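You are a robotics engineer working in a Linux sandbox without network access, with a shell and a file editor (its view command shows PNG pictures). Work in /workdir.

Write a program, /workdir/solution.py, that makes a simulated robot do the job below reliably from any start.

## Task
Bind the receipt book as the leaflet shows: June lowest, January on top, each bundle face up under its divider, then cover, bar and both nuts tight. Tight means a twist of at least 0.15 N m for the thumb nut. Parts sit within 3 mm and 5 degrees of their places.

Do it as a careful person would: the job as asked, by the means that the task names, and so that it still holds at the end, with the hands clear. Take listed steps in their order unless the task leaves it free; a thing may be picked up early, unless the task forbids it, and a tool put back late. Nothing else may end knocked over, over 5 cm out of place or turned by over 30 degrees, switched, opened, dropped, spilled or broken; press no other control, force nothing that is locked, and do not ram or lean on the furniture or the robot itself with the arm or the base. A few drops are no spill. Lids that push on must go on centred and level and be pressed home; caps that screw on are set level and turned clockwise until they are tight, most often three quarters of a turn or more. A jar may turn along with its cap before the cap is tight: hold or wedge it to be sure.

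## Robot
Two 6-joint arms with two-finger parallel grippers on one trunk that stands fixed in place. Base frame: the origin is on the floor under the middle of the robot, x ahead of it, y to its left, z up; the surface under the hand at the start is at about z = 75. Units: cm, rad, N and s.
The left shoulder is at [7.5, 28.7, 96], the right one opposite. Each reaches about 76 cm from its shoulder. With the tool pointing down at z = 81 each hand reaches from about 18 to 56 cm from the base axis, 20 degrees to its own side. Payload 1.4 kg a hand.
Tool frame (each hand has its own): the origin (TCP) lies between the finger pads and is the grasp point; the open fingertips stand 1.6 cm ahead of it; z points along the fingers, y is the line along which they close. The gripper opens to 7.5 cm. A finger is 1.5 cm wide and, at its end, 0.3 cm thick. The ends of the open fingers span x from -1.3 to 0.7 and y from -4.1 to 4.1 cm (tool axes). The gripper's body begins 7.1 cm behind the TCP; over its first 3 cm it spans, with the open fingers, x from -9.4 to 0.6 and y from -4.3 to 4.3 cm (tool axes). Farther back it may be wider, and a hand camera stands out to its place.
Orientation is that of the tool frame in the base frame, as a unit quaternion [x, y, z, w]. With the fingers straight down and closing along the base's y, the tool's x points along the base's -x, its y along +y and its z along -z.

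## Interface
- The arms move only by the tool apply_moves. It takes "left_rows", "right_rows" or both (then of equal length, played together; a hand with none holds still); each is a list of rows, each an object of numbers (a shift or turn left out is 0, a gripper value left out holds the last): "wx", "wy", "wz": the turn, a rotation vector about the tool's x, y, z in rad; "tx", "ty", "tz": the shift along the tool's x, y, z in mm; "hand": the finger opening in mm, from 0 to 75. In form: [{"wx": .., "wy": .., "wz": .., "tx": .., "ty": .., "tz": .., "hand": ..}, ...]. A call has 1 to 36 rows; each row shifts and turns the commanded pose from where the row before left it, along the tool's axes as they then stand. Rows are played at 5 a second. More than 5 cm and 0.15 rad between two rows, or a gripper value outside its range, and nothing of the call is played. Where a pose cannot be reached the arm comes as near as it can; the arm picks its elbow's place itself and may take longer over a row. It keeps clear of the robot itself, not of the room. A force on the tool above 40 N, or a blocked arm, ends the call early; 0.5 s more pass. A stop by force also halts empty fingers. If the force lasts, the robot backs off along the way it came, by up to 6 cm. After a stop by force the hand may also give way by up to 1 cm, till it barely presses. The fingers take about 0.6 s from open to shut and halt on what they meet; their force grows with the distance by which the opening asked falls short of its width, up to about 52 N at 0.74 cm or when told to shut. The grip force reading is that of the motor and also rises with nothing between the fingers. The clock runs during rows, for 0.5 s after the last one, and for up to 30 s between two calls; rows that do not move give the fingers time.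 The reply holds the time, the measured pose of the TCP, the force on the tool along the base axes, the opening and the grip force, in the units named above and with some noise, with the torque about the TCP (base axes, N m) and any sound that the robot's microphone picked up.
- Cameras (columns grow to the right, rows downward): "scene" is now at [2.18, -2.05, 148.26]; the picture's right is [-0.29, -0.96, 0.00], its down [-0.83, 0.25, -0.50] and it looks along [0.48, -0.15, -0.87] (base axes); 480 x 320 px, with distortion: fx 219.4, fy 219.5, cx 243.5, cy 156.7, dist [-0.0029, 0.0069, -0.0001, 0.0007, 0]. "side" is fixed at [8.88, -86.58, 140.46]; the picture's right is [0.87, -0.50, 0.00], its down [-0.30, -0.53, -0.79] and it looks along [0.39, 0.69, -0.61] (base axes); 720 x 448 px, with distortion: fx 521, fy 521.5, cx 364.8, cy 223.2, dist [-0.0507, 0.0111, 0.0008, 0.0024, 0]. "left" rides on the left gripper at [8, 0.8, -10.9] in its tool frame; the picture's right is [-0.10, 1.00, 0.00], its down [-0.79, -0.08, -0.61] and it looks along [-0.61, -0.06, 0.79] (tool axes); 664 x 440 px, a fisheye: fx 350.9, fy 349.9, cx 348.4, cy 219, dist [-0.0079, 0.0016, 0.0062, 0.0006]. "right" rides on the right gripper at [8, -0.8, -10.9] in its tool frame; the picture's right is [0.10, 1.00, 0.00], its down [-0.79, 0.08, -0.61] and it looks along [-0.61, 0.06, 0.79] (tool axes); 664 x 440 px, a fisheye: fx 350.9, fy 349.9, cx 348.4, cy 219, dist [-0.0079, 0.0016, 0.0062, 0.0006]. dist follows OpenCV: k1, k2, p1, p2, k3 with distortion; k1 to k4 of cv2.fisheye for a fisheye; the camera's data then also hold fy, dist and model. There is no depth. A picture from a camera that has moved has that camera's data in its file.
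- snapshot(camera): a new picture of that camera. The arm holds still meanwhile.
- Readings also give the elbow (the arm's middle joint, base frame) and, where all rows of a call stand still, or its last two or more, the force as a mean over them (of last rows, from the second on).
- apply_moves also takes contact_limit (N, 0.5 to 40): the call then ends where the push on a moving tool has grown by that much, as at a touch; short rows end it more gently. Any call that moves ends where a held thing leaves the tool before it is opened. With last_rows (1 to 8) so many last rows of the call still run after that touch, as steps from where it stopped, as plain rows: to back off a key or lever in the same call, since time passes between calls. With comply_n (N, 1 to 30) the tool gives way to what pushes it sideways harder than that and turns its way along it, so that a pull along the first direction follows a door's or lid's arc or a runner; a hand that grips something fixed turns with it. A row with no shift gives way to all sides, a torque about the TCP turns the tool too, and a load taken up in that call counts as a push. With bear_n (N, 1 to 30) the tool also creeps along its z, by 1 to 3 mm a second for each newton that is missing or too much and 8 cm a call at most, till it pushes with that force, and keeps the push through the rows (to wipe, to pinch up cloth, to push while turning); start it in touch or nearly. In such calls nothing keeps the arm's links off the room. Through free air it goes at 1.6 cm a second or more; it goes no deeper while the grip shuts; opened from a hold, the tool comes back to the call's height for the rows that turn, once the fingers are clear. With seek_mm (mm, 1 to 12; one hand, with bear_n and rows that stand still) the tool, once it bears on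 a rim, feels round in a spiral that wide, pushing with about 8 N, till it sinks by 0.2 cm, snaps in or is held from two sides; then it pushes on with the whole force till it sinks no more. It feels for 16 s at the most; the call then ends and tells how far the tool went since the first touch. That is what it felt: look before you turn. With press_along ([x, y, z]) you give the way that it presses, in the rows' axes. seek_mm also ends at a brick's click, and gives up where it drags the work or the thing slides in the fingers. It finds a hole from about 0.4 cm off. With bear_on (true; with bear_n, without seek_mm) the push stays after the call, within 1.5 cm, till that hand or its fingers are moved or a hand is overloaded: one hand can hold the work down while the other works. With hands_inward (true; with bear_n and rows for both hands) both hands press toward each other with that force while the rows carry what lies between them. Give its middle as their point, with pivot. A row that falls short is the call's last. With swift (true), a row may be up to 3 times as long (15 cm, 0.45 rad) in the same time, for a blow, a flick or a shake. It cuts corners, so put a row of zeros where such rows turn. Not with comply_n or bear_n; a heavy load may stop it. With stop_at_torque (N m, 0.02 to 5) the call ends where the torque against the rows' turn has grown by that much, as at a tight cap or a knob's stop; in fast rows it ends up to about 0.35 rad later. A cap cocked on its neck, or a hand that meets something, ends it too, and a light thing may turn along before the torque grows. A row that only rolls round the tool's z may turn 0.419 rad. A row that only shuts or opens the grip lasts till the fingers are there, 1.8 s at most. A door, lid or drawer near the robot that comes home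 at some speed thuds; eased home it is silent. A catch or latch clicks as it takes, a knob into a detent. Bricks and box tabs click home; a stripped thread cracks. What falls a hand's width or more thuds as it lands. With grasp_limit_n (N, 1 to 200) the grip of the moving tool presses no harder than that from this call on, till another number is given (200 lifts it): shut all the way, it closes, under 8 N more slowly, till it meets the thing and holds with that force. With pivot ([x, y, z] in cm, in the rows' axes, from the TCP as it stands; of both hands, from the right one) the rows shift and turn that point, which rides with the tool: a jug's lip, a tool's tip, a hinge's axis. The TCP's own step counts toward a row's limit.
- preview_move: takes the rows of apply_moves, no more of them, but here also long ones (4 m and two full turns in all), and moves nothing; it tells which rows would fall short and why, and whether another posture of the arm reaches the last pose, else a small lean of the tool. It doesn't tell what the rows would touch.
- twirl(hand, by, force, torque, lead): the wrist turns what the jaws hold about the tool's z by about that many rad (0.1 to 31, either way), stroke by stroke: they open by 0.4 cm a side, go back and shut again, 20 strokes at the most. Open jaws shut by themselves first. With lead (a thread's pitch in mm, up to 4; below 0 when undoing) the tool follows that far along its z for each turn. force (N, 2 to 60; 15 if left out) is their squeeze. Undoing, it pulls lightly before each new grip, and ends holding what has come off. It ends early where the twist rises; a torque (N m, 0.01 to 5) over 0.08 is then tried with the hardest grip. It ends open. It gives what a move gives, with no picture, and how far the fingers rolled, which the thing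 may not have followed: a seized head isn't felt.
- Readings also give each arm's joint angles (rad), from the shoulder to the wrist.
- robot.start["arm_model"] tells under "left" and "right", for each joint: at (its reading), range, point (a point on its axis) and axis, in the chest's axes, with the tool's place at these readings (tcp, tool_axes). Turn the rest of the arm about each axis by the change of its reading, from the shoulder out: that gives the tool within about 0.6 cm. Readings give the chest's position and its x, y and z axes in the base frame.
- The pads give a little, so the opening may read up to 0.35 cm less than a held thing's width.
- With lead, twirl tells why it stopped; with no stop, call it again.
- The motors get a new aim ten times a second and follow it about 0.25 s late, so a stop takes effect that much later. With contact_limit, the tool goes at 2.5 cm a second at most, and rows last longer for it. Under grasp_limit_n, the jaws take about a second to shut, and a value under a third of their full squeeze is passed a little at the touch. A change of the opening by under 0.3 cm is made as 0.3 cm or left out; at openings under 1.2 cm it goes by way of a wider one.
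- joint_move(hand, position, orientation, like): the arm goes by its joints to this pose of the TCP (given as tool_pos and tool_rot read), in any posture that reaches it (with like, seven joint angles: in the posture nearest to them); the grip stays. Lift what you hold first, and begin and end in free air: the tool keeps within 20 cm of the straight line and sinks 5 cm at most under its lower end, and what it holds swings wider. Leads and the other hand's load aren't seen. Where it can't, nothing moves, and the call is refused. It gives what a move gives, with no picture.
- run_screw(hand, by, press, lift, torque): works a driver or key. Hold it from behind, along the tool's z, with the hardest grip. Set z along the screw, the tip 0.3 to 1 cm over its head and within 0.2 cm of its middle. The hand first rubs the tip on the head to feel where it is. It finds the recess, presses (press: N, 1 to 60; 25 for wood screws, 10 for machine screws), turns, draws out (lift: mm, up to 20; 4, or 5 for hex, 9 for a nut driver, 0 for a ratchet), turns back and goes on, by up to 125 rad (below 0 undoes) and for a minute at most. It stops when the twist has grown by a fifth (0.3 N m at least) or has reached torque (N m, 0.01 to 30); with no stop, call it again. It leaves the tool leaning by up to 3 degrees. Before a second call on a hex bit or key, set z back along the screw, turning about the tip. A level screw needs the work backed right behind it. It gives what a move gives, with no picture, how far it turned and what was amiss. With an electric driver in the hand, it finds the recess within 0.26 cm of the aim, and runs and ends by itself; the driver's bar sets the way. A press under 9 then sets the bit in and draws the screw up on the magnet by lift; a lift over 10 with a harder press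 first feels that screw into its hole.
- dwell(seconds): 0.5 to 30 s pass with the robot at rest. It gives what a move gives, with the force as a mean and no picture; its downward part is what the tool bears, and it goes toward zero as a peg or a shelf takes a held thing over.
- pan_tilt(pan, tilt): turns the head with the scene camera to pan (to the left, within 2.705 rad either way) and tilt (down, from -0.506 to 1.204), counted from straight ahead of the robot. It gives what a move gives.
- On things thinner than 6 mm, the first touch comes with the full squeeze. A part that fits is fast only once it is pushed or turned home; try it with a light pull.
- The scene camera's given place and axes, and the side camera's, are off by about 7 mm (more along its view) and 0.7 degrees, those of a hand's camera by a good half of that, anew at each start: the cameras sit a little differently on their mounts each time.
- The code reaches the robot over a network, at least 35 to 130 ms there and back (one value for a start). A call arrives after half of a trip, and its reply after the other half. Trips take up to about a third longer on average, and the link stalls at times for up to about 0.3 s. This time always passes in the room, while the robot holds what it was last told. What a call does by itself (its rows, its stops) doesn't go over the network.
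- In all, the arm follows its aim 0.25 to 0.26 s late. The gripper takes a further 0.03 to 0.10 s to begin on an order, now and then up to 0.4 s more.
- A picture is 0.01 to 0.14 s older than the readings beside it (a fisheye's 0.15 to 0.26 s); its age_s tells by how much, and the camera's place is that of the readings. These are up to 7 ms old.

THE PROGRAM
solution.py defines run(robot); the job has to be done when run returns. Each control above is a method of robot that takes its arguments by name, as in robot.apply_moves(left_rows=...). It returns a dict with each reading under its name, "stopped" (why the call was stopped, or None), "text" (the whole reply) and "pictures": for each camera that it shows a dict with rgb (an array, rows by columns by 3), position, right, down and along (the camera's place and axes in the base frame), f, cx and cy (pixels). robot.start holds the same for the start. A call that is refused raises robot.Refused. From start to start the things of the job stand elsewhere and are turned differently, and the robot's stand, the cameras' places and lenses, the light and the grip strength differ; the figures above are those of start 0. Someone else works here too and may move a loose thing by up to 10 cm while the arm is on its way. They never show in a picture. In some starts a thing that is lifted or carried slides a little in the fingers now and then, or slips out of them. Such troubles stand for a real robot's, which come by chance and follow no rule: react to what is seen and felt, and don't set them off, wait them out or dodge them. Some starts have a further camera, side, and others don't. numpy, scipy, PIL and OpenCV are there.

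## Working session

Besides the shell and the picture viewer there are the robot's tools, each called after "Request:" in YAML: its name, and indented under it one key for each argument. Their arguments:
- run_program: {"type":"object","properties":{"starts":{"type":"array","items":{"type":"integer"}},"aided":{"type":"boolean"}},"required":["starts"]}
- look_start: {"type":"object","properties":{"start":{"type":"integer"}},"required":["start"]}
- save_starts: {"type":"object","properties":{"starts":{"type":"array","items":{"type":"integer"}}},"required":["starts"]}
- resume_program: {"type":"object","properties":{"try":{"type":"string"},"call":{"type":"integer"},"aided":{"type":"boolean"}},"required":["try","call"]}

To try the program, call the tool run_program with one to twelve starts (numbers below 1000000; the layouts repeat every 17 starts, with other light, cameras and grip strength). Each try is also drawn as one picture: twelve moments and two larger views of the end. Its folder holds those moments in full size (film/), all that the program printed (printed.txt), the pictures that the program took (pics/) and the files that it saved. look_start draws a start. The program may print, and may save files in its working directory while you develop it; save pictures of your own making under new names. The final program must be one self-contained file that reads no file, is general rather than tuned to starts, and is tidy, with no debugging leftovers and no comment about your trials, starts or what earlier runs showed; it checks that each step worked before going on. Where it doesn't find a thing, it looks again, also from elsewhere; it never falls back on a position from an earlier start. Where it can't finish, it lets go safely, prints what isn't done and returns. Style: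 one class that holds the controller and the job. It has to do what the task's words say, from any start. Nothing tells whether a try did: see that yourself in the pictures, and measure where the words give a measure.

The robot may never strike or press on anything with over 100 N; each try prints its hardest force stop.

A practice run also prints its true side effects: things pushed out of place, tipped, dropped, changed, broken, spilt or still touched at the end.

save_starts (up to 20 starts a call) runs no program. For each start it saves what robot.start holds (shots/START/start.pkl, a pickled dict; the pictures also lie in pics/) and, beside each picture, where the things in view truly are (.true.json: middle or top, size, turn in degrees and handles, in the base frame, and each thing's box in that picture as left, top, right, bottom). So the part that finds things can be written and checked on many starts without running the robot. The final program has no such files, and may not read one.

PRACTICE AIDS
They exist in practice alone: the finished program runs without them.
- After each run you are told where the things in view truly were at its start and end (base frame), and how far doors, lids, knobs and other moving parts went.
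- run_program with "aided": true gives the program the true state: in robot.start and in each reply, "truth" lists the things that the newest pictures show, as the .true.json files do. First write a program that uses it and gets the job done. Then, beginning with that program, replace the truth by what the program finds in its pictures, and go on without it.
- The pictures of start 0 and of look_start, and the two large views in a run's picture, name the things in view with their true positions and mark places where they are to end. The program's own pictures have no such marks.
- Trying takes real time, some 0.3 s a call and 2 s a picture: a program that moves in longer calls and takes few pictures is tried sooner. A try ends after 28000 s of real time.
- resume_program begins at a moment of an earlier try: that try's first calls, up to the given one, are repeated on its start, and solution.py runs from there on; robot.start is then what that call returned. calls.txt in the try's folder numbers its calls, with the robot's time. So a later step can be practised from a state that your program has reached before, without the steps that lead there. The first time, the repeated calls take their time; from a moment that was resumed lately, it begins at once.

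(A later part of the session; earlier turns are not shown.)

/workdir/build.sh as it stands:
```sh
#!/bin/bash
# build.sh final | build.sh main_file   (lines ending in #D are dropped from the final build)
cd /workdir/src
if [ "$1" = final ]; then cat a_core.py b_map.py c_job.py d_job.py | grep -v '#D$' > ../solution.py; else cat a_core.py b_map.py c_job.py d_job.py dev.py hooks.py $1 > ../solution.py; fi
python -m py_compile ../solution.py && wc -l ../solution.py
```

Request:
run_program:
  starts: [51,68,40,44,36,37,45,52,56,58,59,67]

```text
start 51: the program ran to its end; ended at 1785 s after 1034 calls; force stops 0; side effects: none; picture: runs/019_start51/film.png
truly, at the start (base frame, cm): posted back board middle [50.5, -12.0, 79.7], turned -90.0 degrees; purple receipt bundle middle [39.2, 9.9, 77.1], turned -93.0 degrees; purple divider middle [54.6, -33.3, 76.8], turned -90.0 degrees; blue receipt bundle middle [55.1, 0.7, 77.1], turned -93.0 degrees; blue divider middle [38.2, -24.9, 76.8], turned -90.0 degrees; green receipt bundle middle [39.6, 18.3, 77.1], turned -93.0 degrees; green divider middle [54.6, -41.7, 76.8], turned -90.0 degrees; yellow receipt bundle middle [56.0, 17.4, 77.1], turned -93.0 degrees; yellow divider middle [38.2, -41.7, 76.8], turned -90.0 degrees; orange receipt bundle middle [38.8, 1.5, 77.1], turned -93.0 degrees; orange divider middle [54.6, -24.9, 76.8], turned -90.0 degrees; pink receipt bundle middle [55.5, 9.1, 77.1], turned -93.0 degrees; pink divider middle [38.2, -33.3, 76.8], turned -90.0 degrees; book cover middle [55.2, -50.1, 76.9], turned -90.0 degrees; press bar middle [38.8, -50.1, 76.9], turned -90.0 degrees; thumb nut middle [43.2, 26.5, 76.6], turned -93.0 degrees
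truly, at the end (base frame, cm): posted back board middle [50.5, -11.5, 79.7], turned -90.0 degrees; purple receipt bundle middle [51.0, -11.4, 76.2], turned -90.0 degrees; purple divider middle [50.4, -11.6, 76.8], turned -90.0 degrees; blue receipt bundle middle [51.1, -11.4, 77.3], turned -90.0 degrees; blue divider middle [50.3, -11.6, 77.8], turned -90.0 degrees; green receipt bundle middle [51.0, -11.5, 78.3], turned -90.0 degrees; green divider middle [50.4, -11.6, 78.9], turned -90.0 degrees; yellow receipt bundle middle [51.0, -11.6, 79.4], turned -90.0 degrees; yellow divider middle [50.4, -11.6, 79.9], turned -90.0 degrees; orange receipt bundle middle [51.0, -11.5, 80.4], turned -90.0 degrees; orange divider middle [50.4, -11.6, 81.0], turned -90.0 degrees; pink receipt bundle middle [51.0, -11.6, 81.5], turned -90.0 degrees; pink divider middle [50.3, -11.6, 82.1], turned -90.0 degrees; book cover middle [50.9, -11.5, 82.4], turned -90.0 degrees; press bar middle [50.9, -9.7, 82.8], turned -90.0 degrees; thumb nut middle [55.0, -9.7, 83.8], turned -149.0 degrees

start 68: the program ran to its end; ended at 1739 s after 1033 calls; force stops 0; side effects: none; picture: runs/019_start68/film.png
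truly, at the start (base frame, cm): posted back board middle [50.5, -12.0, 79.7], turned -90.0 degrees; purple receipt bundle middle [39.2, 9.9, 77.1], turned -93.0 degrees; purple divider middle [54.6, -33.3, 76.8], turned -90.0 degrees; blue receipt bundle middle [55.1, 0.7, 77.1], turned -93.0 degrees; blue divider middle [38.2, -24.9, 76.8], turned -90.0 degrees; green receipt bundle middle [39.6, 18.3, 77.1], turned -93.0 degrees; green divider middle [54.6, -41.7, 76.8], turned -90.0 degrees; yellow receipt bundle middle [56.0, 17.4, 77.1], turned -93.0 degrees; yellow divider middle [38.2, -41.7, 76.8], turned -90.0 degrees; orange receipt bundle middle [38.8, 1.5, 77.1], turned -93.0 degrees; orange divider middle [54.6, -24.9, 76.8], turned -90.0 degrees; pink receipt bundle middle [55.5, 9.1, 77.1], turned -93.0 degrees; pink divider middle [38.2, -33.3, 76.8], turned -90.0 degrees; book cover middle [55.2, -50.1, 76.9], turned -90.0 degrees; press bar middle [38.8, -50.1, 76.9], turned -90.0 degrees; thumb nut middle [43.2, 26.5, 76.6], turned -93.0 degrees
truly, at the end (base frame, cm): posted back board middle [49.9, -11.5, 79.7], turned -92.0 degrees; purple receipt bundle middle [50.5, -11.4, 76.2], turned -92.0 degrees; purple divider middle [49.8, -11.5, 76.8], turned -92.0 degrees; blue receipt bundle middle [50.4, -11.5, 77.3], turned -92.0 degrees; blue divider middle [49.7, -11.5, 77.8], turned -92.0 degrees; green receipt bundle middle [50.4, -11.5, 78.3], turned -92.0 degrees; green divider middle [49.8, -11.6, 78.9], turned -92.0 degrees; yellow receipt bundle middle [50.4, -11.5, 79.4], turned -92.0 degrees; yellow divider middle [49.8, -11.6, 79.9], turned -92.0 degrees; orange receipt bundle middle [50.4, -11.5, 80.5], turned -92.0 degrees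; orange divider middle [49.8, -11.5, 81.0], turned -92.0 degrees; pink receipt bundle middle [50.4, -11.5, 81.6], turned -92.0 degrees; pink divider middle [49.8, -11.5, 82.1], turned -92.0 degrees; book cover middle [50.3, -11.5, 82.4], turned -92.0 degrees; press bar middle [50.5, -9.7, 82.8], turned -92.0 degrees; thumb nut middle [54.5, -9.9, 83.8], turned -155.0 degrees
Starting over with the far nut: the post is not where it was.

start 40: the program ran to its end; ended at 1581 s after 903 calls; force stops 0; side effects: none; picture: runs/019_start40/film.png
truly, at the start (base frame, cm): posted back board middle [40.5, -7.0, 79.7], turned -90.0 degrees; purple receipt bundle middle [27.7, 14.3, 77.1], turned -87.0 degrees; purple divider middle [44.6, -28.3, 76.8], turned -90.0 degrees; blue receipt bundle middle [44.4, 6.6, 77.1], turned -87.0 degrees; blue divider middle [28.2, -19.9, 76.8], turned -90.0 degrees; green receipt bundle middle [27.3, 22.7, 77.1], turned -87.0 degrees; green divider middle [44.6, -36.7, 76.8], turned -90.0 degrees; yellow receipt bundle middle [43.7, 23.4, 77.1], turned -87.0 degrees; yellow divider middle [28.2, -36.7, 76.8], turned -90.0 degrees; orange receipt bundle middle [28.0, 5.9, 77.1], turned -87.0 degrees; orange divider middle [44.6, -19.9, 76.8], turned -90.0 degrees; pink receipt bundle middle [44.0, 15.0, 77.1], turned -87.0 degrees; pink divider middle [28.2, -28.3, 76.8], turned -90.0 degrees; book cover middle [45.2, -45.1, 76.9], turned -90.0 degrees; press bar middle [28.8, -45.1, 76.9], turned -90.0 degrees; thumb nut middle [30.1, 31.2, 76.6], turned -87.0 degrees
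truly, at the end (base frame, cm): posted back board middle [40.3, -7.1, 79.7], turned -92.0 degrees; purple receipt bundle middle [40.9, -7.1, 76.2], turned -91.0 degrees; purple divider middle [40.1, -7.2, 76.8], turned -91.0 degrees; blue receipt bundle middle [40.8, -7.2, 77.3], turned -91.0 degrees; blue divider middle [40.2, -7.1, 77.8], turned -91.0 degrees; green receipt bundle middle [40.7, -7.1, 78.3], turned -92.0 degrees; green divider middle [40.2, -7.1, 78.9], turned -91.0 degrees; yellow receipt bundle middle [40.8, -7.2, 79.4], turned -91.0 degrees; yellow divider middle [40.1, -7.1, 79.9], turned -91.0 degrees; orange receipt bundle middle [40.8, -7.2, 80.4], turned -91.0 degrees; orange divider middle [40.2, -7.1, 81.0], turned -92.0 degrees; pink receipt bundle middle [40.8, -7.1, 81.5], turned -92.0 degrees; pink divider middle [40.1, -7.1, 82.1], turned -91.0 degrees; book cover middle [40.7, -7.2, 82.4], turned -91.0 degrees; press bar middle [40.8, -5.3, 82.8], turned -92.0 degrees; thumb nut middle [44.8, -5.5, 83.8], turned -145.0 degrees

start 44: the program ran to its end; ended at 1569 s after 951 calls; force stops 0; side effects: none; picture: runs/019_start44/film.png
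truly, at the start (base frame, cm): posted back board middle [40.5, -7.0, 79.7], turned -90.0 degrees; purple receipt bundle middle [27.3, 14.7, 77.1], turned -89.0 degrees; purple divider middle [44.6, -28.3, 76.8], turned -90.0 degrees; blue receipt bundle middle [43.8, 6.5, 77.1], turned -89.0 degrees; blue divider middle [28.2, -19.9, 76.8], turned -90.0 degrees; green receipt bundle middle [27.2, 23.1, 77.1], turned -89.0 degrees; green divider middle [44.6, -36.7, 76.8], turned -90.0 degrees; yellow receipt bundle middle [43.6, 23.3, 77.1], turned -89.0 degrees; yellow divider middle [28.2, -36.7, 76.8], turned -90.0 degrees; orange receipt bundle middle [27.4, 6.3, 77.1], turned -89.0 degrees; orange divider middle [44.6, -19.9, 76.8], turned -90.0 degrees; pink receipt bundle middle [43.7, 14.9, 77.1], turned -89.0 degrees; pink divider middle [28.2, -28.3, 76.8], turned -90.0 degrees; book cover middle [45.2, -45.1, 76.9], turned -90.0 degrees; press bar middle [28.8, -45.1, 76.9], turned -90.0 degrees; thumb nut middle [30.3, 31.5, 76.6], turned -89.0 degrees
truly, at the end (base frame, cm): posted back board middle [40.3, -7.2, 79.7], turned -93.0 degrees; purple receipt bundle middle [40.8, -7.1, 76.2], turned -93.0 degrees; purple divider middle [40.2, -7.2, 76.8], turned -93.0 degrees; blue receipt bundle middle [40.8, -7.1, 77.3], turned -93.0 degrees; blue divider middle [40.1, -7.1, 77.8], turned -93.0 degrees; green receipt bundle middle [40.8, -7.1, 78.3], turned -93.0 degrees; green divider middle [40.2, -7.2, 78.9], turned -93.0 degrees; yellow receipt bundle middle [40.8, -7.3, 79.4], turned -93.0 degrees; yellow divider middle [40.1, -7.1, 79.9], turned -93.0 degrees; orange receipt bundle middle [40.7, -7.2, 80.5], turned -93.0 degrees; orange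 divider middle [40.2, -7.1, 81.0], turned -93.0 degrees; pink receipt bundle middle [40.8, -7.2, 81.6], turned -93.0 degrees; pink divider middle [40.1, -7.1, 82.1], turned -92.0 degrees; book cover middle [40.8, -7.1, 82.4], turned -93.0 degrees; press bar middle [40.8, -5.3, 82.8], turned -93.0 degrees; thumb nut middle [44.8, -5.6, 83.8], turned -139.0 degrees
Starting over with the May divider: the right hand was stopped: stopped in row 5 (right hand): the held thing left the tool; the commanded pose is now the measured one.
Starting over with the April bundle: the left hand was stopped: stopped in row 5 (left hand): the held thing left the tool; the commanded pose is now the measured one.

start 36: the program ran to its end; ended at 1624 s after 941 calls; force stops 0; side effects: none; picture: runs/019_start36/film.png
truly, at the start (base frame, cm): posted back board middle [40.5, -7.0, 79.7], turned -90.0 degrees; purple receipt bundle middle [28.0, 13.9, 77.1], turned -90.0 degrees; purple divider middle [44.6, -28.3, 76.8], turned -90.0 degrees; blue receipt bundle middle [44.4, 5.4, 77.1], turned -90.0 degrees; blue divider middle [28.2, -19.9, 76.8], turned -90.0 degrees; green receipt bundle middle [28.0, 22.3, 77.1], turned -90.0 degrees; green divider middle [44.6, -36.7, 76.8], turned -90.0 degrees; yellow receipt bundle middle [44.4, 22.2, 77.1], turned -90.0 degrees; yellow divider middle [28.2, -36.7, 76.8], turned -90.0 degrees; orange receipt bundle middle [28.0, 5.5, 77.1], turned -90.0 degrees; orange divider middle [44.6, -19.9, 76.8], turned -90.0 degrees; pink receipt bundle middle [44.4, 13.8, 77.1], turned -90.0 degrees; pink divider middle [28.2, -28.3, 76.8], turned -90.0 degrees; book cover middle [45.2, -45.1, 76.9], turned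 -90.0 degrees; press bar middle [28.8, -45.1, 76.9], turned -90.0 degrees; thumb nut middle [31.3, 30.7, 76.6], turned -90.0 degrees
truly, at the end (base frame, cm): posted back board middle [40.3, -6.9, 79.7], turned -91.0 degrees; purple receipt bundle middle [40.9, -6.9, 76.2], turned -91.0 degrees; purple divider middle [40.1, -6.9, 76.7], turned -91.0 degrees; blue receipt bundle middle [40.8, -7.1, 77.3], turned -91.0 degrees; blue divider middle [40.2, -7.0, 77.8], turned -91.0 degrees; green receipt bundle middle [40.8, -7.0, 78.3], turned -91.0 degrees; green divider middle [40.2, -6.9, 78.8], turned -91.0 degrees; yellow receipt bundle middle [40.9, -7.0, 79.4], turned -91.0 degrees; yellow divider middle [40.3, -6.9, 79.9], turned -91.0 degrees; orange receipt bundle middle [40.9, -7.0, 80.4], turned -91.0 degrees; orange divider middle [40.1, -7.0, 81.0], turned -91.0 degrees; pink receipt bundle middle [40.8, -7.0, 81.5], turned -91.0 degrees; pink divider middle [40.2, -7.0, 82.1], turned -91.0 degrees; book cover middle [40.7, -7.0, 82.4], turned -91.0 degrees; press bar middle [40.8, -5.2, 82.8], turned -91.0 degrees; thumb nut middle [44.8, -5.2, 83.8], turned -131.0 degrees

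start 37: the program ran to its end; ended at 1712 s after 1029 calls; force stops 0; side effects: none; picture: runs/019_start37/film.png
truly, at the start (base frame, cm): posted back board middle [45.5, -7.0, 79.7], turned -90.0 degrees; purple receipt bundle middle [33.8, 14.3, 77.1], turned -90.0 degrees; purple divider middle [49.6, -28.3, 76.8], turned -90.0 degrees; blue receipt bundle middle [50.2, 5.9, 77.1], turned -90.0 degrees; blue divider middle [33.2, -19.9, 76.8], turned -90.0 degrees; green receipt bundle middle [33.8, 22.7, 77.1], turned -90.0 degrees; green divider middle [49.6, -36.7, 76.8], turned -90.0 degrees; yellow receipt bundle middle [50.2, 22.7, 77.1], turned -90.0 degrees; yellow divider middle [33.2, -36.7, 76.8], turned -90.0 degrees; orange receipt bundle middle [33.8, 5.9, 77.1], turned -90.0 degrees; orange divider middle [49.6, -19.9, 76.8], turned -90.0 degrees; pink receipt bundle middle [50.2, 14.3, 77.1], turned -90.0 degrees; pink divider middle [33.2, -28.3, 76.8], turned -90.0 degrees; book cover middle [50.2, -45.1, 76.9], turned -90.0 degrees; press bar middle [33.8, -45.1, 76.9], turned -90.0 degrees; thumb nut middle [37.0, 31.1, 76.6], turned -90.0 degrees
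truly, at the end (base frame, cm): posted back board middle [45.4, -7.1, 79.7], turned -92.0 degrees; purple receipt bundle middle [45.8, -7.1, 76.2], turned -91.0 degrees; purple divider middle [45.3, -7.0, 76.8], turned -92.0 degrees; blue receipt bundle middle [46.0, -7.0, 77.3], turned -92.0 degrees; blue divider middle [45.2, -7.0, 77.8], turned -92.0 degrees; green receipt bundle middle [45.9, -7.0, 78.3], turned -92.0 degrees; green divider middle [45.3, -7.0, 78.9], turned -92.0 degrees; yellow receipt bundle middle [45.9, -7.1, 79.4], turned -92.0 degrees; yellow divider middle [45.3, -7.1, 79.9], turned -92.0 degrees; orange receipt bundle middle [45.9, -7.1, 80.4], turned -92.0 degrees; orange divider middle [45.2, -7.1, 81.0], turned -92.0 degrees; pink receipt bundle middle [45.9, -7.1, 81.5], turned -92.0 degrees; pink divider middle [45.3, -7.1, 82.1], turned -92.0 degrees; book cover middle [45.9, -7.0, 82.4], turned -92.0 degrees; press bar middle [46.0, -5.3, 82.8], turned -92.0 degrees; thumb nut middle [49.9, -5.4, 83.8], turned 179.0 degrees
Starting over with the far nut: the far nut does not sit right in the fingers.

start 45: the program ran to its end; ended at 1551 s after 948 calls; force stops 0; side effects: none; picture: runs/019_start45/film.png
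truly, at the start (base frame, cm): posted back board middle [40.5, -12.0, 79.7], turned -90.0 degrees; purple receipt bundle middle [28.8, 9.3, 77.1], turned -90.0 degrees; purple divider middle [44.6, -33.3, 76.8], turned -90.0 degrees; blue receipt bundle middle [45.2, 0.9, 77.1], turned -90.0 degrees; blue divider middle [28.2, -24.9, 76.8], turned -90.0 degrees; green receipt bundle middle [28.8, 17.7, 77.1], turned -90.0 degrees; green divider middle [44.6, -41.7, 76.8], turned -90.0 degrees; yellow receipt bundle middle [45.2, 17.7, 77.1], turned -90.0 degrees; yellow divider middle [28.2, -41.7, 76.8], turned -90.0 degrees; orange receipt bundle middle [28.8, 0.9, 77.1], turned -90.0 degrees; orange divider middle [44.6, -24.9, 76.8], turned -90.0 degrees; pink receipt bundle middle [45.2, 9.3, 77.1], turned -90.0 degrees; pink divider middle [28.2, -33.3, 76.8], turned -90.0 degrees; book cover middle [45.2, -50.1, 76.9], turned -90.0 degrees; press bar middle [28.8, -50.1, 76.9], turned -90.0 degrees; thumb nut middle [32.0, 26.1, 76.6], turned -90.0 degrees
truly, at the end (base frame, cm): posted back board middle [40.2, -12.1, 79.7], turned -92.0 degrees; purple receipt bundle middle [40.8, -12.1, 76.2], turned -92.0 degrees; purple divider middle [40.2, -12.1, 76.8], turned -92.0 degrees; blue receipt bundle middle [40.8, -12.1, 77.3], turned -92.0 degrees; blue divider middle [40.1, -12.1, 77.8], turned -92.0 degrees; green receipt bundle middle [40.8, -12.1, 78.3], turned -92.0 degrees; green divider middle [40.1, -12.1, 78.9], turned -92.0 degrees; yellow receipt bundle middle [40.7, -12.2, 79.4], turned -93.0 degrees; yellow divider middle [40.1, -12.1, 79.9], turned -93.0 degrees; orange receipt bundle middle [40.7, -12.1, 80.4], turned -93.0 degrees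; orange divider middle [40.1, -12.2, 81.0], turned -93.0 degrees; pink receipt bundle middle [40.8, -12.2, 81.5], turned -92.0 degrees; pink divider middle [40.1, -12.2, 82.1], turned -92.0 degrees; book cover middle [40.6, -12.1, 82.4], turned -92.0 degrees; press bar middle [40.8, -10.4, 82.8], turned -92.0 degrees; thumb nut middle [44.8, -10.5, 83.8], turned 139.0 degrees

start 52: the program ran to its end; ended at 1680 s after 991 calls; force stops 0; side effects: none; picture: runs/019_start52/film.png
truly, at the start (base frame, cm): posted back board middle [50.5, -17.0, 79.7], turned -90.0 degrees; purple receipt bundle middle [37.7, 3.6, 77.1], turned -91.0 degrees; purple divider middle [54.6, -38.3, 76.8], turned -90.0 degrees; blue receipt bundle middle [53.9, -5.1, 77.1], turned -91.0 degrees; blue divider middle [38.2, -29.9, 76.8], turned -90.0 degrees; green receipt bundle middle [37.8, 12.0, 77.1], turned -91.0 degrees; green divider middle [54.6, -46.7, 76.8], turned -90.0 degrees; yellow receipt bundle middle [54.2, 11.7, 77.1], turned -91.0 degrees; yellow divider middle [38.2, -46.7, 76.8], turned -90.0 degrees; orange receipt bundle middle [37.5, -4.8, 77.1], turned -91.0 degrees; orange divider middle [54.6, -29.9, 76.8], turned -90.0 degrees; pink receipt bundle middle [54.1, 3.3, 77.1], turned -91.0 degrees; pink divider middle [38.2, -38.3, 76.8], turned -90.0 degrees; book cover middle [55.2, -55.1, 76.9], turned -90.0 degrees; press bar middle [38.8, -55.1, 76.9], turned -90.0 degrees; thumb nut middle [41.2, 20.3, 76.6], turned -91.0 degrees
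truly, at the end (base frame, cm): posted back board middle [50.2, -17.0, 79.7], turned -93.0 degrees; purple receipt bundle middle [50.8, -17.0, 76.2], turned -93.0 degrees; purple divider middle [50.1, -17.1, 76.8], turned -93.0 degrees; blue receipt bundle middle [50.7, -17.0, 77.3], turned -93.0 degrees; blue divider middle [50.1, -17.0, 77.8], turned -93.0 degrees; green receipt bundle middle [50.8, -17.0, 78.3], turned -93.0 degrees; green divider middle [50.2, -17.0, 78.9], turned -93.0 degrees; yellow receipt bundle middle [50.8, -17.0, 79.4], turned -93.0 degrees; yellow divider middle [50.2, -17.0, 79.9], turned -93.0 degrees; orange receipt bundle middle [50.7, -17.0, 80.4], turned -93.0 degrees; orange divider middle [50.0, -17.0, 81.0], turned -93.0 degrees; pink receipt bundle middle [50.8, -17.0, 81.5], turned -93.0 degrees; pink divider middle [50.1, -17.1, 82.1], turned -93.0 degrees; book cover middle [50.7, -17.1, 82.4], turned -93.0 degrees; press bar middle [50.8, -15.2, 82.8], turned -93.0 degrees; thumb nut middle [46.8, -15.0, 83.8], turned 67.0 degrees

start 56: the program ran to its end; ended at 1482 s after 921 calls; force stops 0; side effects: none; picture: runs/019_start56/film.png
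truly, at the start (base frame, cm): posted back board middle [45.5, -17.0, 79.7], turned -90.0 degrees; purple receipt bundle middle [33.4, 4.0, 77.1], turned -90.0 degrees; purple divider middle [49.6, -38.3, 76.8], turned -90.0 degrees; blue receipt bundle middle [49.8, -4.4, 77.1], turned -90.0 degrees; blue divider middle [33.2, -29.9, 76.8], turned -90.0 degrees; green receipt bundle middle [33.4, 12.4, 77.1], turned -90.0 degrees; green divider middle [49.6, -46.7, 76.8], turned -90.0 degrees; yellow receipt bundle middle [49.8, 12.4, 77.1], turned -90.0 degrees; yellow divider middle [33.2, -46.7, 76.8], turned -90.0 degrees; orange receipt bundle middle [33.4, -4.4, 77.1], turned -90.0 degrees; orange divider middle [49.6, -29.9, 76.8], turned -90.0 degrees; pink receipt bundle middle [49.8, 4.0, 77.1], turned -90.0 degrees; pink divider middle [33.2, -38.3, 76.8], turned -90.0 degrees; book cover middle [50.2, -55.1, 76.9], turned -90.0 degrees; press bar middle [33.8, -55.1, 76.9], turned -90.0 degrees; thumb nut middle [36.7, 20.8, 76.6], turned -90.0 degrees
truly, at the end (base frame, cm): posted back board middle [45.2, -17.1, 79.7], turned -92.0 degrees; purple receipt bundle middle [45.6, -17.0, 76.2], turned -91.0 degrees; purple divider middle [45.0, -17.1, 76.8], turned -91.0 degrees; blue receipt bundle middle [45.7, -17.1, 77.3], turned -91.0 degrees; blue divider middle [45.1, -17.2, 77.8], turned -91.0 degrees; green receipt bundle middle [45.6, -17.1, 78.3], turned -92.0 degrees; green divider middle [45.0, -17.0, 78.9], turned -92.0 degrees; yellow receipt bundle middle [45.7, -17.1, 79.4], turned -92.0 degrees; yellow divider middle [45.0, -17.2, 79.9], turned -92.0 degrees; orange receipt bundle middle [45.6, -17.1, 80.5], turned -91.0 degrees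; orange divider middle [45.0, -17.1, 81.0], turned -91.0 degrees; pink receipt bundle middle [45.6, -17.1, 81.5], turned -91.0 degrees; pink divider middle [45.0, -17.1, 82.1], turned -92.0 degrees; book cover middle [45.6, -17.1, 82.4], turned -91.0 degrees; press bar middle [45.7, -15.2, 82.8], turned -92.0 degrees; thumb nut middle [49.7, -15.4, 83.8], turned -175.0 degrees

start 58: the program ran to its end; ended at 73 s after 56 calls; force stops 0; side effects: none; picture: runs/019_start58/film.png
truly, at the start (base frame, cm): posted back board middle [35.5, -2.0, 79.7], turned -90.0 degrees; purple receipt bundle middle [23.6, 18.7, 77.1], turned -90.0 degrees; purple divider middle [39.6, -23.3, 76.8], turned -90.0 degrees; blue receipt bundle middle [39.9, 10.2, 77.1], turned -90.0 degrees; blue divider middle [23.2, -14.9, 76.8], turned -90.0 degrees; green receipt bundle middle [23.6, 27.1, 77.1], turned -90.0 degrees; green divider middle [39.6, -31.7, 76.8], turned -90.0 degrees; yellow receipt bundle middle [40.0, 27.0, 77.1], turned -90.0 degrees; yellow divider middle [23.2, -31.7, 76.8], turned -90.0 degrees; orange receipt bundle middle [23.5, 10.3, 77.1], turned -90.0 degrees; orange divider middle [39.6, -14.9, 76.8], turned -90.0 degrees; pink receipt bundle middle [40.0, 18.6, 77.1], turned -90.0 degrees; pink divider middle [23.2, -23.3, 76.8], turned -90.0 degrees; book cover middle [40.2, -40.1, 76.9], turned -90.0 degrees; press bar middle [23.8, -40.1, 76.9], turned -90.0 degrees; thumb nut middle [26.9, 35.5, 76.6], turned -90.0 degrees
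truly, at the end (base frame, cm): posted back board middle [35.5, -2.0, 79.7], turned -90.0 degrees; purple receipt bundle middle [23.6, 18.7, 77.1], turned -90.0 degrees; purple divider middle [39.6, -23.3, 76.8], turned -90.0 degrees; blue receipt bundle middle [39.9, 10.2, 77.1], turned -90.0 degrees; blue divider middle [23.2, -14.9, 76.8], turned -90.0 degrees; green receipt bundle middle [23.6, 27.1, 77.1], turned -90.0 degrees; green divider middle [39.6, -31.7, 76.8], turned -90.0 degrees; yellow receipt bundle middle [40.0, 27.0, 77.1], turned -90.0 degrees; yellow divider middle [23.2, -31.7, 76.8], turned -90.0 degrees; orange receipt bundle middle [23.5, 10.3, 77.1], turned -90.0 degrees; orange divider middle [39.6, -14.9, 76.8], turned -90.0 degrees; pink receipt bundle middle [40.0, 18.6, 77.1], turned -90.0 degrees; pink divider middle [23.2, -23.3, 76.8], turned -90.0 degrees; book cover middle [40.2, -40.1, 76.9], turned -90.0 degrees; press bar middle [23.8, -40.1, 76.9], turned -90.0 degrees; thumb nut middle [26.9, 35.5, 76.6], turned -90.0 degrees
ValueError: setting an array element with a sequence. The requested array has an inhomogeneous shape after 1 dimensions. The detected shape was (2,) + inhomogeneous part.

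start 59: the program ran to its end; ended at 1555 s after 898 calls; force stops 0; side effects: none; picture: runs/019_start59/film.png
truly, at the start (base frame, cm): posted back board middle [40.5, 3.0, 79.7], turned -90.0 degrees; purple receipt bundle middle [28.2, 25.7, 77.1], turned -95.0 degrees; purple divider middle [44.6, -18.3, 76.8], turned -90.0 degrees; blue receipt bundle middle [43.8, 15.9, 77.1], turned -95.0 degrees; blue divider middle [28.2, -9.9, 76.8], turned -90.0 degrees; green receipt bundle middle [28.9, 34.1, 77.1], turned -95.0 degrees; green divider middle [44.6, -26.7, 76.8], turned -90.0 degrees; yellow receipt bundle middle [45.3, 32.6, 77.1], turned -95.0 degrees; yellow divider middle [28.2, -26.7, 76.8], turned -90.0 degrees; orange receipt bundle middle [27.4, 17.3, 77.1], turned -95.0 degrees; orange divider middle [44.6, -9.9, 76.8], turned -90.0 degrees; pink receipt bundle middle [44.5, 24.2, 77.1], turned -95.0 degrees; pink divider middle [28.2, -18.3, 76.8], turned -90.0 degrees; book cover middle [45.2, -35.1, 76.9], turned -90.0 degrees; press bar middle [28.8, -35.1, 76.9], turned -90.0 degrees; thumb nut middle [32.9, 42.2, 76.6], turned -95.0 degrees
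truly, at the end (base frame, cm): posted back board middle [40.5, 3.2, 79.7], turned -92.0 degrees; purple receipt bundle middle [41.0, 3.2, 76.2], turned -92.0 degrees; purple divider middle [40.5, 3.2, 76.8], turned -92.0 degrees; blue receipt bundle middle [41.1, 3.2, 77.3], turned -92.0 degrees; blue divider middle [40.4, 3.1, 77.8], turned -92.0 degrees; green receipt bundle middle [41.1, 3.2, 78.3], turned -92.0 degrees; green divider middle [40.5, 3.2, 78.9], turned -92.0 degrees; yellow receipt bundle middle [41.1, 3.2, 79.4], turned -92.0 degrees; yellow divider middle [40.5, 3.1, 79.9], turned -92.0 degrees; orange receipt bundle middle [41.1, 3.1, 80.4], turned -92.0 degrees; orange divider middle [40.4, 3.1, 81.0], turned -92.0 degrees; pink receipt bundle middle [41.1, 3.2, 81.5], turned -92.0 degrees; pink divider middle [40.5, 3.1, 82.1], turned -91.0 degrees; book cover middle [41.1, 3.1, 82.4], turned -91.0 degrees; press bar middle [41.2, 5.0, 82.8], turned -92.0 degrees; thumb nut middle [45.1, 4.8, 83.8], turned -121.0 degrees

start 67: the program ran to its end; ended at 1612 s after 920 calls; force stops 0; side effects: none; picture: runs/019_start67/film.png
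truly, at the start (base frame, cm): posted back board middle [45.5, 3.0, 79.7], turned -90.0 degrees; purple receipt bundle middle [33.5, 23.4, 77.1], turned -88.0 degrees; purple divider middle [49.6, -18.3, 76.8], turned -90.0 degrees; blue receipt bundle middle [50.2, 15.6, 77.1], turned -88.0 degrees; blue divider middle [33.2, -9.9, 76.8], turned -90.0 degrees; green receipt bundle middle [33.2, 31.8, 77.1], turned -88.0 degrees; green divider middle [49.6, -26.7, 76.8], turned -90.0 degrees; yellow receipt bundle middle [49.6, 32.4, 77.1], turned -88.0 degrees; yellow divider middle [33.2, -26.7, 76.8], turned -90.0 degrees; orange receipt bundle middle [33.8, 15.0, 77.1], turned -88.0 degrees; orange divider middle [49.6, -9.9, 76.8], turned -90.0 degrees; pink receipt bundle middle [49.9, 24.0, 77.1], turned -88.0 degrees; pink divider middle [33.2, -18.3, 76.8], turned -90.0 degrees; book cover middle [50.2, -35.1, 76.9], turned -90.0 degrees; press bar middle [33.8, -35.1, 76.9], turned -90.0 degrees; thumb nut middle [36.1, 40.3, 76.6], turned -88.0 degrees
truly, at the end (base frame, cm): posted back board middle [45.5, 3.0, 79.7], turned -92.0 degrees; purple receipt bundle middle [46.0, 2.9, 76.2], turned -92.0 degrees; purple divider middle [45.5, 3.0, 76.8], turned -91.0 degrees; blue receipt bundle middle [46.1, 3.0, 77.3], turned -91.0 degrees; blue divider middle [45.4, 3.0, 77.8], turned -91.0 degrees; green receipt bundle middle [46.1, 3.0, 78.3], turned -91.0 degrees; green divider middle [45.5, 3.0, 78.8], turned -91.0 degrees; yellow receipt bundle middle [46.1, 3.0, 79.4], turned -91.0 degrees; yellow divider middle [45.5, 3.0, 79.9], turned -91.0 degrees; orange receipt bundle middle [46.1, 2.9, 80.4], turned -91.0 degrees; orange divider middle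 [45.5, 3.0, 81.0], turned -91.0 degrees; pink receipt bundle middle [46.1, 2.9, 81.5], turned -92.0 degrees; pink divider middle [45.5, 3.0, 82.1], turned -91.0 degrees; book cover middle [46.1, 3.0, 82.4], turned -91.0 degrees; press bar middle [46.1, 4.8, 82.8], turned -91.0 degrees; thumb nut middle [50.1, 4.6, 83.8], turned -109.0 degrees
```

```bash
cd /workdir; cp -r src bak/src_ctx7b
cd runs; cat 019_start58/log.txt | cut -c1-200; cat ../tools/sum.sh; ../tools/sum.sh 019_* | cut -c1-250; grep -n -A14 "searched near nut" 019_start51/log.txt 019_start68/log.txt | cut -c1-170
```

```text
[56 73] Traceback (most recent call last):
  File "solution.py", line 1511, in run
    main(W)
    ~~~~^^^
  File "solution.py", line 1552, in main
    Binder(W).do_job(); log('END')
    ~~~~~~~~~~~~~~~~^^
  File "solution.py", line 1423, in do_job
    self.survey()
    ~~~~~~~~~~~^^
  File "solution.py", line 1490, in g
    r = f(s, *a, **k)
  File "solution.py", line 886, in survey
    self.name_marks(marks)
    ~~~~~~~~~~~~~~~^^^^^^^
  File "solution.py", line 910, in name_marks
    looks = np.array([np.average(m.looks, 0, np.max(m.looks, 1) ** 6) for m in sheets])
                                             ~~~~~~^^^^^^^^^^^^
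    return _wrapreduction(a, np.maximum, 'max', axis, None, out,
                          keepdims=keepdims, initial=initial, where=where)
    return ufunc.reduce(obj, axis, dtype, out, **passkwargs)
           ~~~~~~~~~~~~^^^^^^^^^^^^^^^^^^^^^^^^^^^^^^^^^^^^^
ValueError: setting an array element with a sequence. The requested array has an inhomogeneous shape after 1 dimensions. The detected shape was (2,) + inhomogeneous part.

#!/bin/bash
# compact summary of runs
for d in "$@"; do echo "--- $d"; awk '/==/{printf " |%s%s%s",substr($4,1,3),substr($5,1,1),($NF=="relay"?">":"")} / down \(/{printf " D"} /stirred/{printf "s"} /threaded/{printf " q%s",substr($7,3)} /NOT SEEN/{printf " NS"} /inspect False/{printf " IF"} /searched/{printf " se"} / turned /{printf "t"} /torque/{printf "!"} /TROUBLE/{printf " <%s %s>",$1,(/left the tool/?"SLIP":substr($0,index($0,"TROUBLE")+12,45))} /Error/{printf " %s",$0} /END/{printf " END%s",$2}' /workdir/runs/$d/log.txt; echo; done
--- 019_start36
 |Junb D q71 |Jund D q72 |Mayb D q79 |Mayd D q75 |Aprb> |Aprb Dss D q80 |Aprd D q82 |Marb Dss D q75 |Mard Dss D q75 |Febb D q70 |Febd D q72 |Janb D q79 |Jand D q78 se |covr D q64 se |barr D q65 se |farn Ds |turftttttttttttttttt!ttt!t!t se |nean D |tu
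--- 019_start37
 |Junb D q71 |Jund D q75 |Mayb> |Mayb Dss D q75 |Mayd D q85 |Aprb> |Aprb D q70 |Aprd D q75 |Marb> |Marb D q80 |Mard D q90 |Febb D q75 |Febd D q89 |Janb> |Janb D q60 |Jand D q81 se |covr D q69 se |barr D q80 se |farn> |farn D <[696 far nut does not si
--- 019_start40
 |Junb D q75 |Jund D q70 |Mayb D q75 |Mayd D q75 |Aprb D q75 |Aprd D q75 |Marb D q69 |Mard D q83 |Febb D q83 |Febd D q75 |Janb D q82 |Jand D q78 se |covr D q75 se |barr D q70 se |farn Ds |turfttttttttttttttttt!tt!tt!t!t se |nean D |turntttttttttttttt
--- 019_start44
 |Junb D q75 |Jund D q72 |Mayb Dss D q79 |Mayd <[182 SLIP> se |Mayd D q78 |Aprb> <[238 SLIP> se |Aprb |Aprb> |Aprb D q71 |Aprd D q81 |Marb D q70 |Mard D q80 |Febb D q65 |Febd D q73 |Janb D q79 |Jand D q78 se |covr D q86 se |barr |barr D q75 se |farn 
--- 019_start45
 |Junb D q71 |Jund D q72 |Mayb Dss D q67 |Mayd D q75 |Aprb Dss D q67 |Aprd D q72 |Marb> |Marb Dss D q75 |Mard D q81 |Febb Dss D q67 |Febd Dss D q75 |Janb D q58 |Jand D q72 se |covr D q66 se |barr D q70 se |farn> |farn D |turftttttttttttttttttt!t!t se
--- 019_start51
 |Junb D q75 |Jund D q72 |Mayb> |Mayb D q75 |Mayd D q75 |Aprb> |Aprb D q71 |Aprd D q75 |Marb> |Marb D q75 |Mard D q72 |Febb D q75 |Febd D q75 |Janb> |Janb D q62 |Jand D q75 se |covr D q86 se |barr D q70 se |farn> |farn D |turfttttttttttttttttttt!tt!t
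--- 019_start52
 |Junb D q65 |Jund Dss D q69 |Mayb Dss D q75 |Mayd D q77 |Aprb Dss D q71 |Aprd D q78 |Marb> |Marb Dss D q60 |Mard D q78 |Febb D q75 |Febd D q72 |Janb> |Janb D q62 |Jand D q72 se |covr D q75 se |barr D q75 se |farn> IF se |farn> |farn D |turfttttttttt
--- 019_start56
 |Junb D q67 |Jund D q75 |Mayb D q58 |Mayd D q75 |Aprb D q83 |Aprd D q69 |Marb> |Marb D q62 |Mard D q72 |Febb D q68 |Febd D q70 |Janb D q71 |Jand D q75 se |covr D q78 se |barr D q65 se |farn> |farn Dss Dss |turftttttttttttttttttt!t!t se |nean> |nean 
--- 019_start58
 ENDlog('END') ValueError: setting an array element with a sequence. The requested array has an inhomogeneous shape after 1 dimensions. The detected shape was (2,) + inhomogeneous part.
--- 019_start59
 |Junb D q75 |Jund D q66 |Mayb D q75 |Mayd D q72 |Aprb D q70 |Aprd D q70 |Marb D q75 |Mard D q83 |Febb D q75 |Febd D q80 |Janb D q79 |Jand D q69 se |covr D q81 se |barr> |barr D q70 se |farn D |turft!ttttttttttttttttt!tt!t!t se |nean D |turnttttttttt
--- 019_start67
 |Junb D q71 |Jund Dss D q89 |Mayb D q71 |Mayd D q81 |Aprb D q89 |Aprd D q80 |Marb D q62 |Mard Ds q69 |Febb D q71 |Febd D q78 |Janb D q70 |Jand Dss D q75 |covr Dss Dss q62 se |barr Ds q60 se |farn Dss |turftttttttttttttttttt!t!t se |nean D |turnttttt
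--- 019_start68
 |Junb D q64 |Jund D q78 |Mayb> |Mayb D q75 |Mayd D q80 |Aprb> |Aprb D q75 |Aprd D q70 |Marb> |Marb D q70 |Mard D q81 |Febb D q75 |Febd D q78 |Janb> |Janb Dss D q75 |Jand D q75 se |covr D q75 se |barr Dss D q60 se |farn> |farn <[660 post is not where
019_start51/log.txt:251:[810 1268]    searched near nut 633.1,299.2,769.5mm -28.5,30.0,83.7deg
019_start51/log.txt-252-[816 1276]    inspect True 9.7,-11.2,-5.6mm 1.5,1.1,-1.9deg q 0.78 tilt 39 z 75.91 []
019_start51/log.txt-253-[822 1284]    inspect True 0.3,-0.6,-0.1mm -0.4,0.1,0.5deg q 0.75 tilt 39 z 75.89 []
019_start51/log.txt-254-[822 1284] == right left lean 60 [-0.38 -0.21 -0.9 ] to tilt 20
019_start51/log.txt-255-[830 1300]    shut 2.35 10.2
019_start51/log.txt-256-[846 1322]    inspect True -0.2,3.5,-3.7mm 13.5,-19.0,-109.3deg q 0.87 tilt 0 z 77.58 []
019_start51/log.txt-257-[846 1322] == near nut left lean 16 relay
019_start51/log.txt-258-[852 1329]    inspect True 0.3,-0.1,-0.1mm 0.0,0.0,-0.0deg q 0.88 tilt 0 z 77.57 []
019_start51/log.txt-259-[860 1341]    shut 2.46 12.3
019_start51/log.txt-260-[869 1355] == near nut right lean 16 
019_start51/log.txt-261-[874 1365]    book right top q 0.91 w 0.67 posts q 0.00 w 0.00 top-in-book 3.7,0.4,65.9mm 0.2,-0.1,-0.0deg | 530.5,-118.0,757.5mm 0.0,0.0,-0.3deg
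019_start51/log.txt-262-[880 1371]    inspect True 0.8,-0.5,0.2mm 0.0,0.0,-0.1deg q 0.99 tilt 0 z 76.02 []
019_start51/log.txt-263-[888 1382]    shut 2.41 9.6
019_start51/log.txt-264-[892 1386]    held 1.9,1.0,0.9mm 0.0,-0.0,0.0deg gap 2.41 q 0.81 w 0.50
019_start51/log.txt-265-[892 1386]    tip q 0.75 -0.3,-1.3,-0.0mm 0.0,-0.0,0.0deg
--
019_start68/log.txt:245:[819 1259]    searched near nut 633.5,298.9,768.5mm -27.3,29.5,82.3deg
019_start68/log.txt-246-[825 1267]    inspect True 9.3,-11.1,-5.2mm 1.3,2.9,-1.7deg q 0.72 tilt 40 z 75.89 []
019_start68/log.txt-247-[831 1275]    inspect True 0.6,-0.5,-0.1mm -0.4,-0.6,0.5deg q 0.76 tilt 39 z 75.83 []
019_start68/log.txt-248-[831 1275] == right left lean 60 [-0.38 -0.22 -0.9 ] to tilt 20
019_start68/log.txt-249-[839 1291]    shut 2.37 12.4
019_start68/log.txt-250-[855 1312]    inspect True -1.1,2.0,-3.5mm 13.5,-19.0,-109.4deg q 0.88 tilt 0 z 77.61 []
019_start68/log.txt-251-[855 1312] == near nut left lean 16 relay
019_start68/log.txt-252-[861 1319]    inspect True 0.1,-0.0,0.1mm 0.0,0.0,-0.0deg q 0.90 tilt 0 z 77.63 []
019_start68/log.txt-253-[869 1331]    shut 2.44 12.0
019_start68/log.txt-254-[878 1344] == near nut right lean 16 
019_start68/log.txt-255-[883 1354]    book right top q 0.85 w 0.67 posts q 0.00 w 0.00 top-in-book 0.2,0.0,69.8mm 0.2,1.0,0.0deg | 526.2,-117.7,757.5mm 0.0,0.0,-2.3deg
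019_start68/log.txt-256-[889 1360]    inspect True 2.0,-3.3,1.9mm 0.0,0.0,-0.5deg q 0.98 tilt 0 z 76.19 []
019_start68/log.txt-257-[897 1371]    shut 2.41 9.3
019_start68/log.txt-258-[901 1376]    held 2.3,0.9,1.9mm 0.0,-0.0,-0.0deg gap 2.41 q 0.82 w 0.50
019_start68/log.txt-259-[901 1376]    tip q 0.69 0.2,0.2,0.0mm -0.0,0.0,-0.0deg
```

```bash
cd /workdir/runs; grep -B8 -A10 "TROUBLE" 019_start68/log.txt 019_start37/log.txt -h | cut -c1-170
```

```text
[618 797] == far nut left lean 16 relay
[624 809]    inspect True 1.1,0.9,-1.5mm 0.0,0.0,0.1deg q 0.85 tilt 0 z 76.59 []
[632 821]    shut 2.44 13.2
[641 835] == far nut right lean 20 
[648 849]    inspect True 0.9,-3.6,2.5mm 0.0,0.0,-0.6deg q 0.92 tilt 0 z 76.25 []
[656 861]    shut 2.44 14.2
[660 866]    held 2.3,0.9,0.0mm 0.0,0.0,-0.0deg gap 2.44 q 0.94 w 0.80
[660 866]    tip q 0.38 0.1,0.1,0.0mm -0.0,0.0,0.0deg
[660 866] TROUBLE the post is not where it was
[673 883] == far nut right lean 20 
[676 887]    book right top q 0.84 w 0.67 posts q 0.00 w 0.00 top-in-book -0.1,-0.0,70.1mm 0.4,-0.1,-0.0deg | 527.9,-121.3,757.5mm 0.0,0.0,0.7deg
[682 893]    inspect True -0.4,-0.3,-0.8mm 0.0,0.0,-0.1deg q 0.94 tilt 0 z 76.17 []
[690 905]    shut 2.41 14.0
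[694 911]    held 2.1,1.0,0.2mm 0.0,0.0,-0.0deg gap 2.41 q 0.96 w 0.89
[694 911]    tip q 0.69 -0.7,-0.1,-0.0mm -0.0,-0.0,0.0deg
[698 915]    hover (0.00 0.00) 0.3,-0.6,4.2mm -0.0,-0.0,20.5deg F [ 0.1 -0.1  0.5] 
[699 917]    down (0.00 0.00) -0.1,-0.0,-8.6mm 0.1,-0.2,20.4deg F [-0.1  0.7  0.8] 
[700 918] == turn far nut right lean 32 1.05 -1.05
[707 926]    inspect True 0.3,0.1,2.6mm 0.0,0.0,20.5deg q 0.85 tilt 0 z 84.41 []
--
[661 851]    shut 2.45 13.9
[670 865] == far nut right lean 20 
[677 876]    inspect True -0.9,-1.8,2.9mm 0.0,0.0,-0.3deg q 0.98 tilt 0 z 76.29 []
[685 888]    shut 2.45 13.2
[689 893]    held 0.3,0.5,0.5mm -0.0,-0.0,-0.0deg gap 2.45 q 0.85 w 0.58
[689 893]    tip q 0.62 -0.6,-0.4,-0.0mm 0.0,-0.0,-0.0deg
[693 897]    hover (0.00 0.00) -0.2,0.1,4.8mm -0.0,0.2,0.2deg F [-0.6 -0.8  0.4] 
[694 900]    down (0.00 0.00) 3.6,1.4,-1.5mm 0.6,-1.3,0.1deg F [ 0.9 -0.6  3.3] 
[696 901] TROUBLE the far nut does not sit right in the fingers
[709 919] == far nut right lean 20 
[712 923]    book right top q 0.86 w 0.60 posts q 0.00 w 0.00 top-in-book 0.3,0.0,69.6mm 0.7,-0.4,-0.0deg | 463.3,-67.2,757.5mm 0.0,0.0,-0.2deg
[718 929]    inspect True -4.6,0.3,1.2mm 0.0,0.0,0.1deg q 0.98 tilt 0 z 76.41 []
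[726 941]    shut 2.34 14.0
[730 946]    held 0.9,0.2,2.2mm -0.0,-0.0,-0.0deg gap 2.34 q 0.90 w 0.75
[730 946]    tip q 0.69 -0.3,-0.0,-0.0mm 0.0,-0.0,0.0deg
[742 959]    hover (0.00 0.00) 0.0,0.7,2.6mm 0.2,-0.1,0.2deg F [1.5 1.2 1.2] 
[743 961]    down (0.00 0.00) 0.3,0.7,1.7mm 0.6,-0.6,-0.1deg F [-1.  -0.5  4.8] 
[745 962]    held 3.7,0.6,0.5mm -0.0,0.0,-0.0deg gap 2.34 q 0.74 w 0.50
[746 965]    stirred (0.00 0.00) 2.7,1.2,0.1mm 0.6,-1.1,-0.1deg F [0.3 0.7 3.5] 
```

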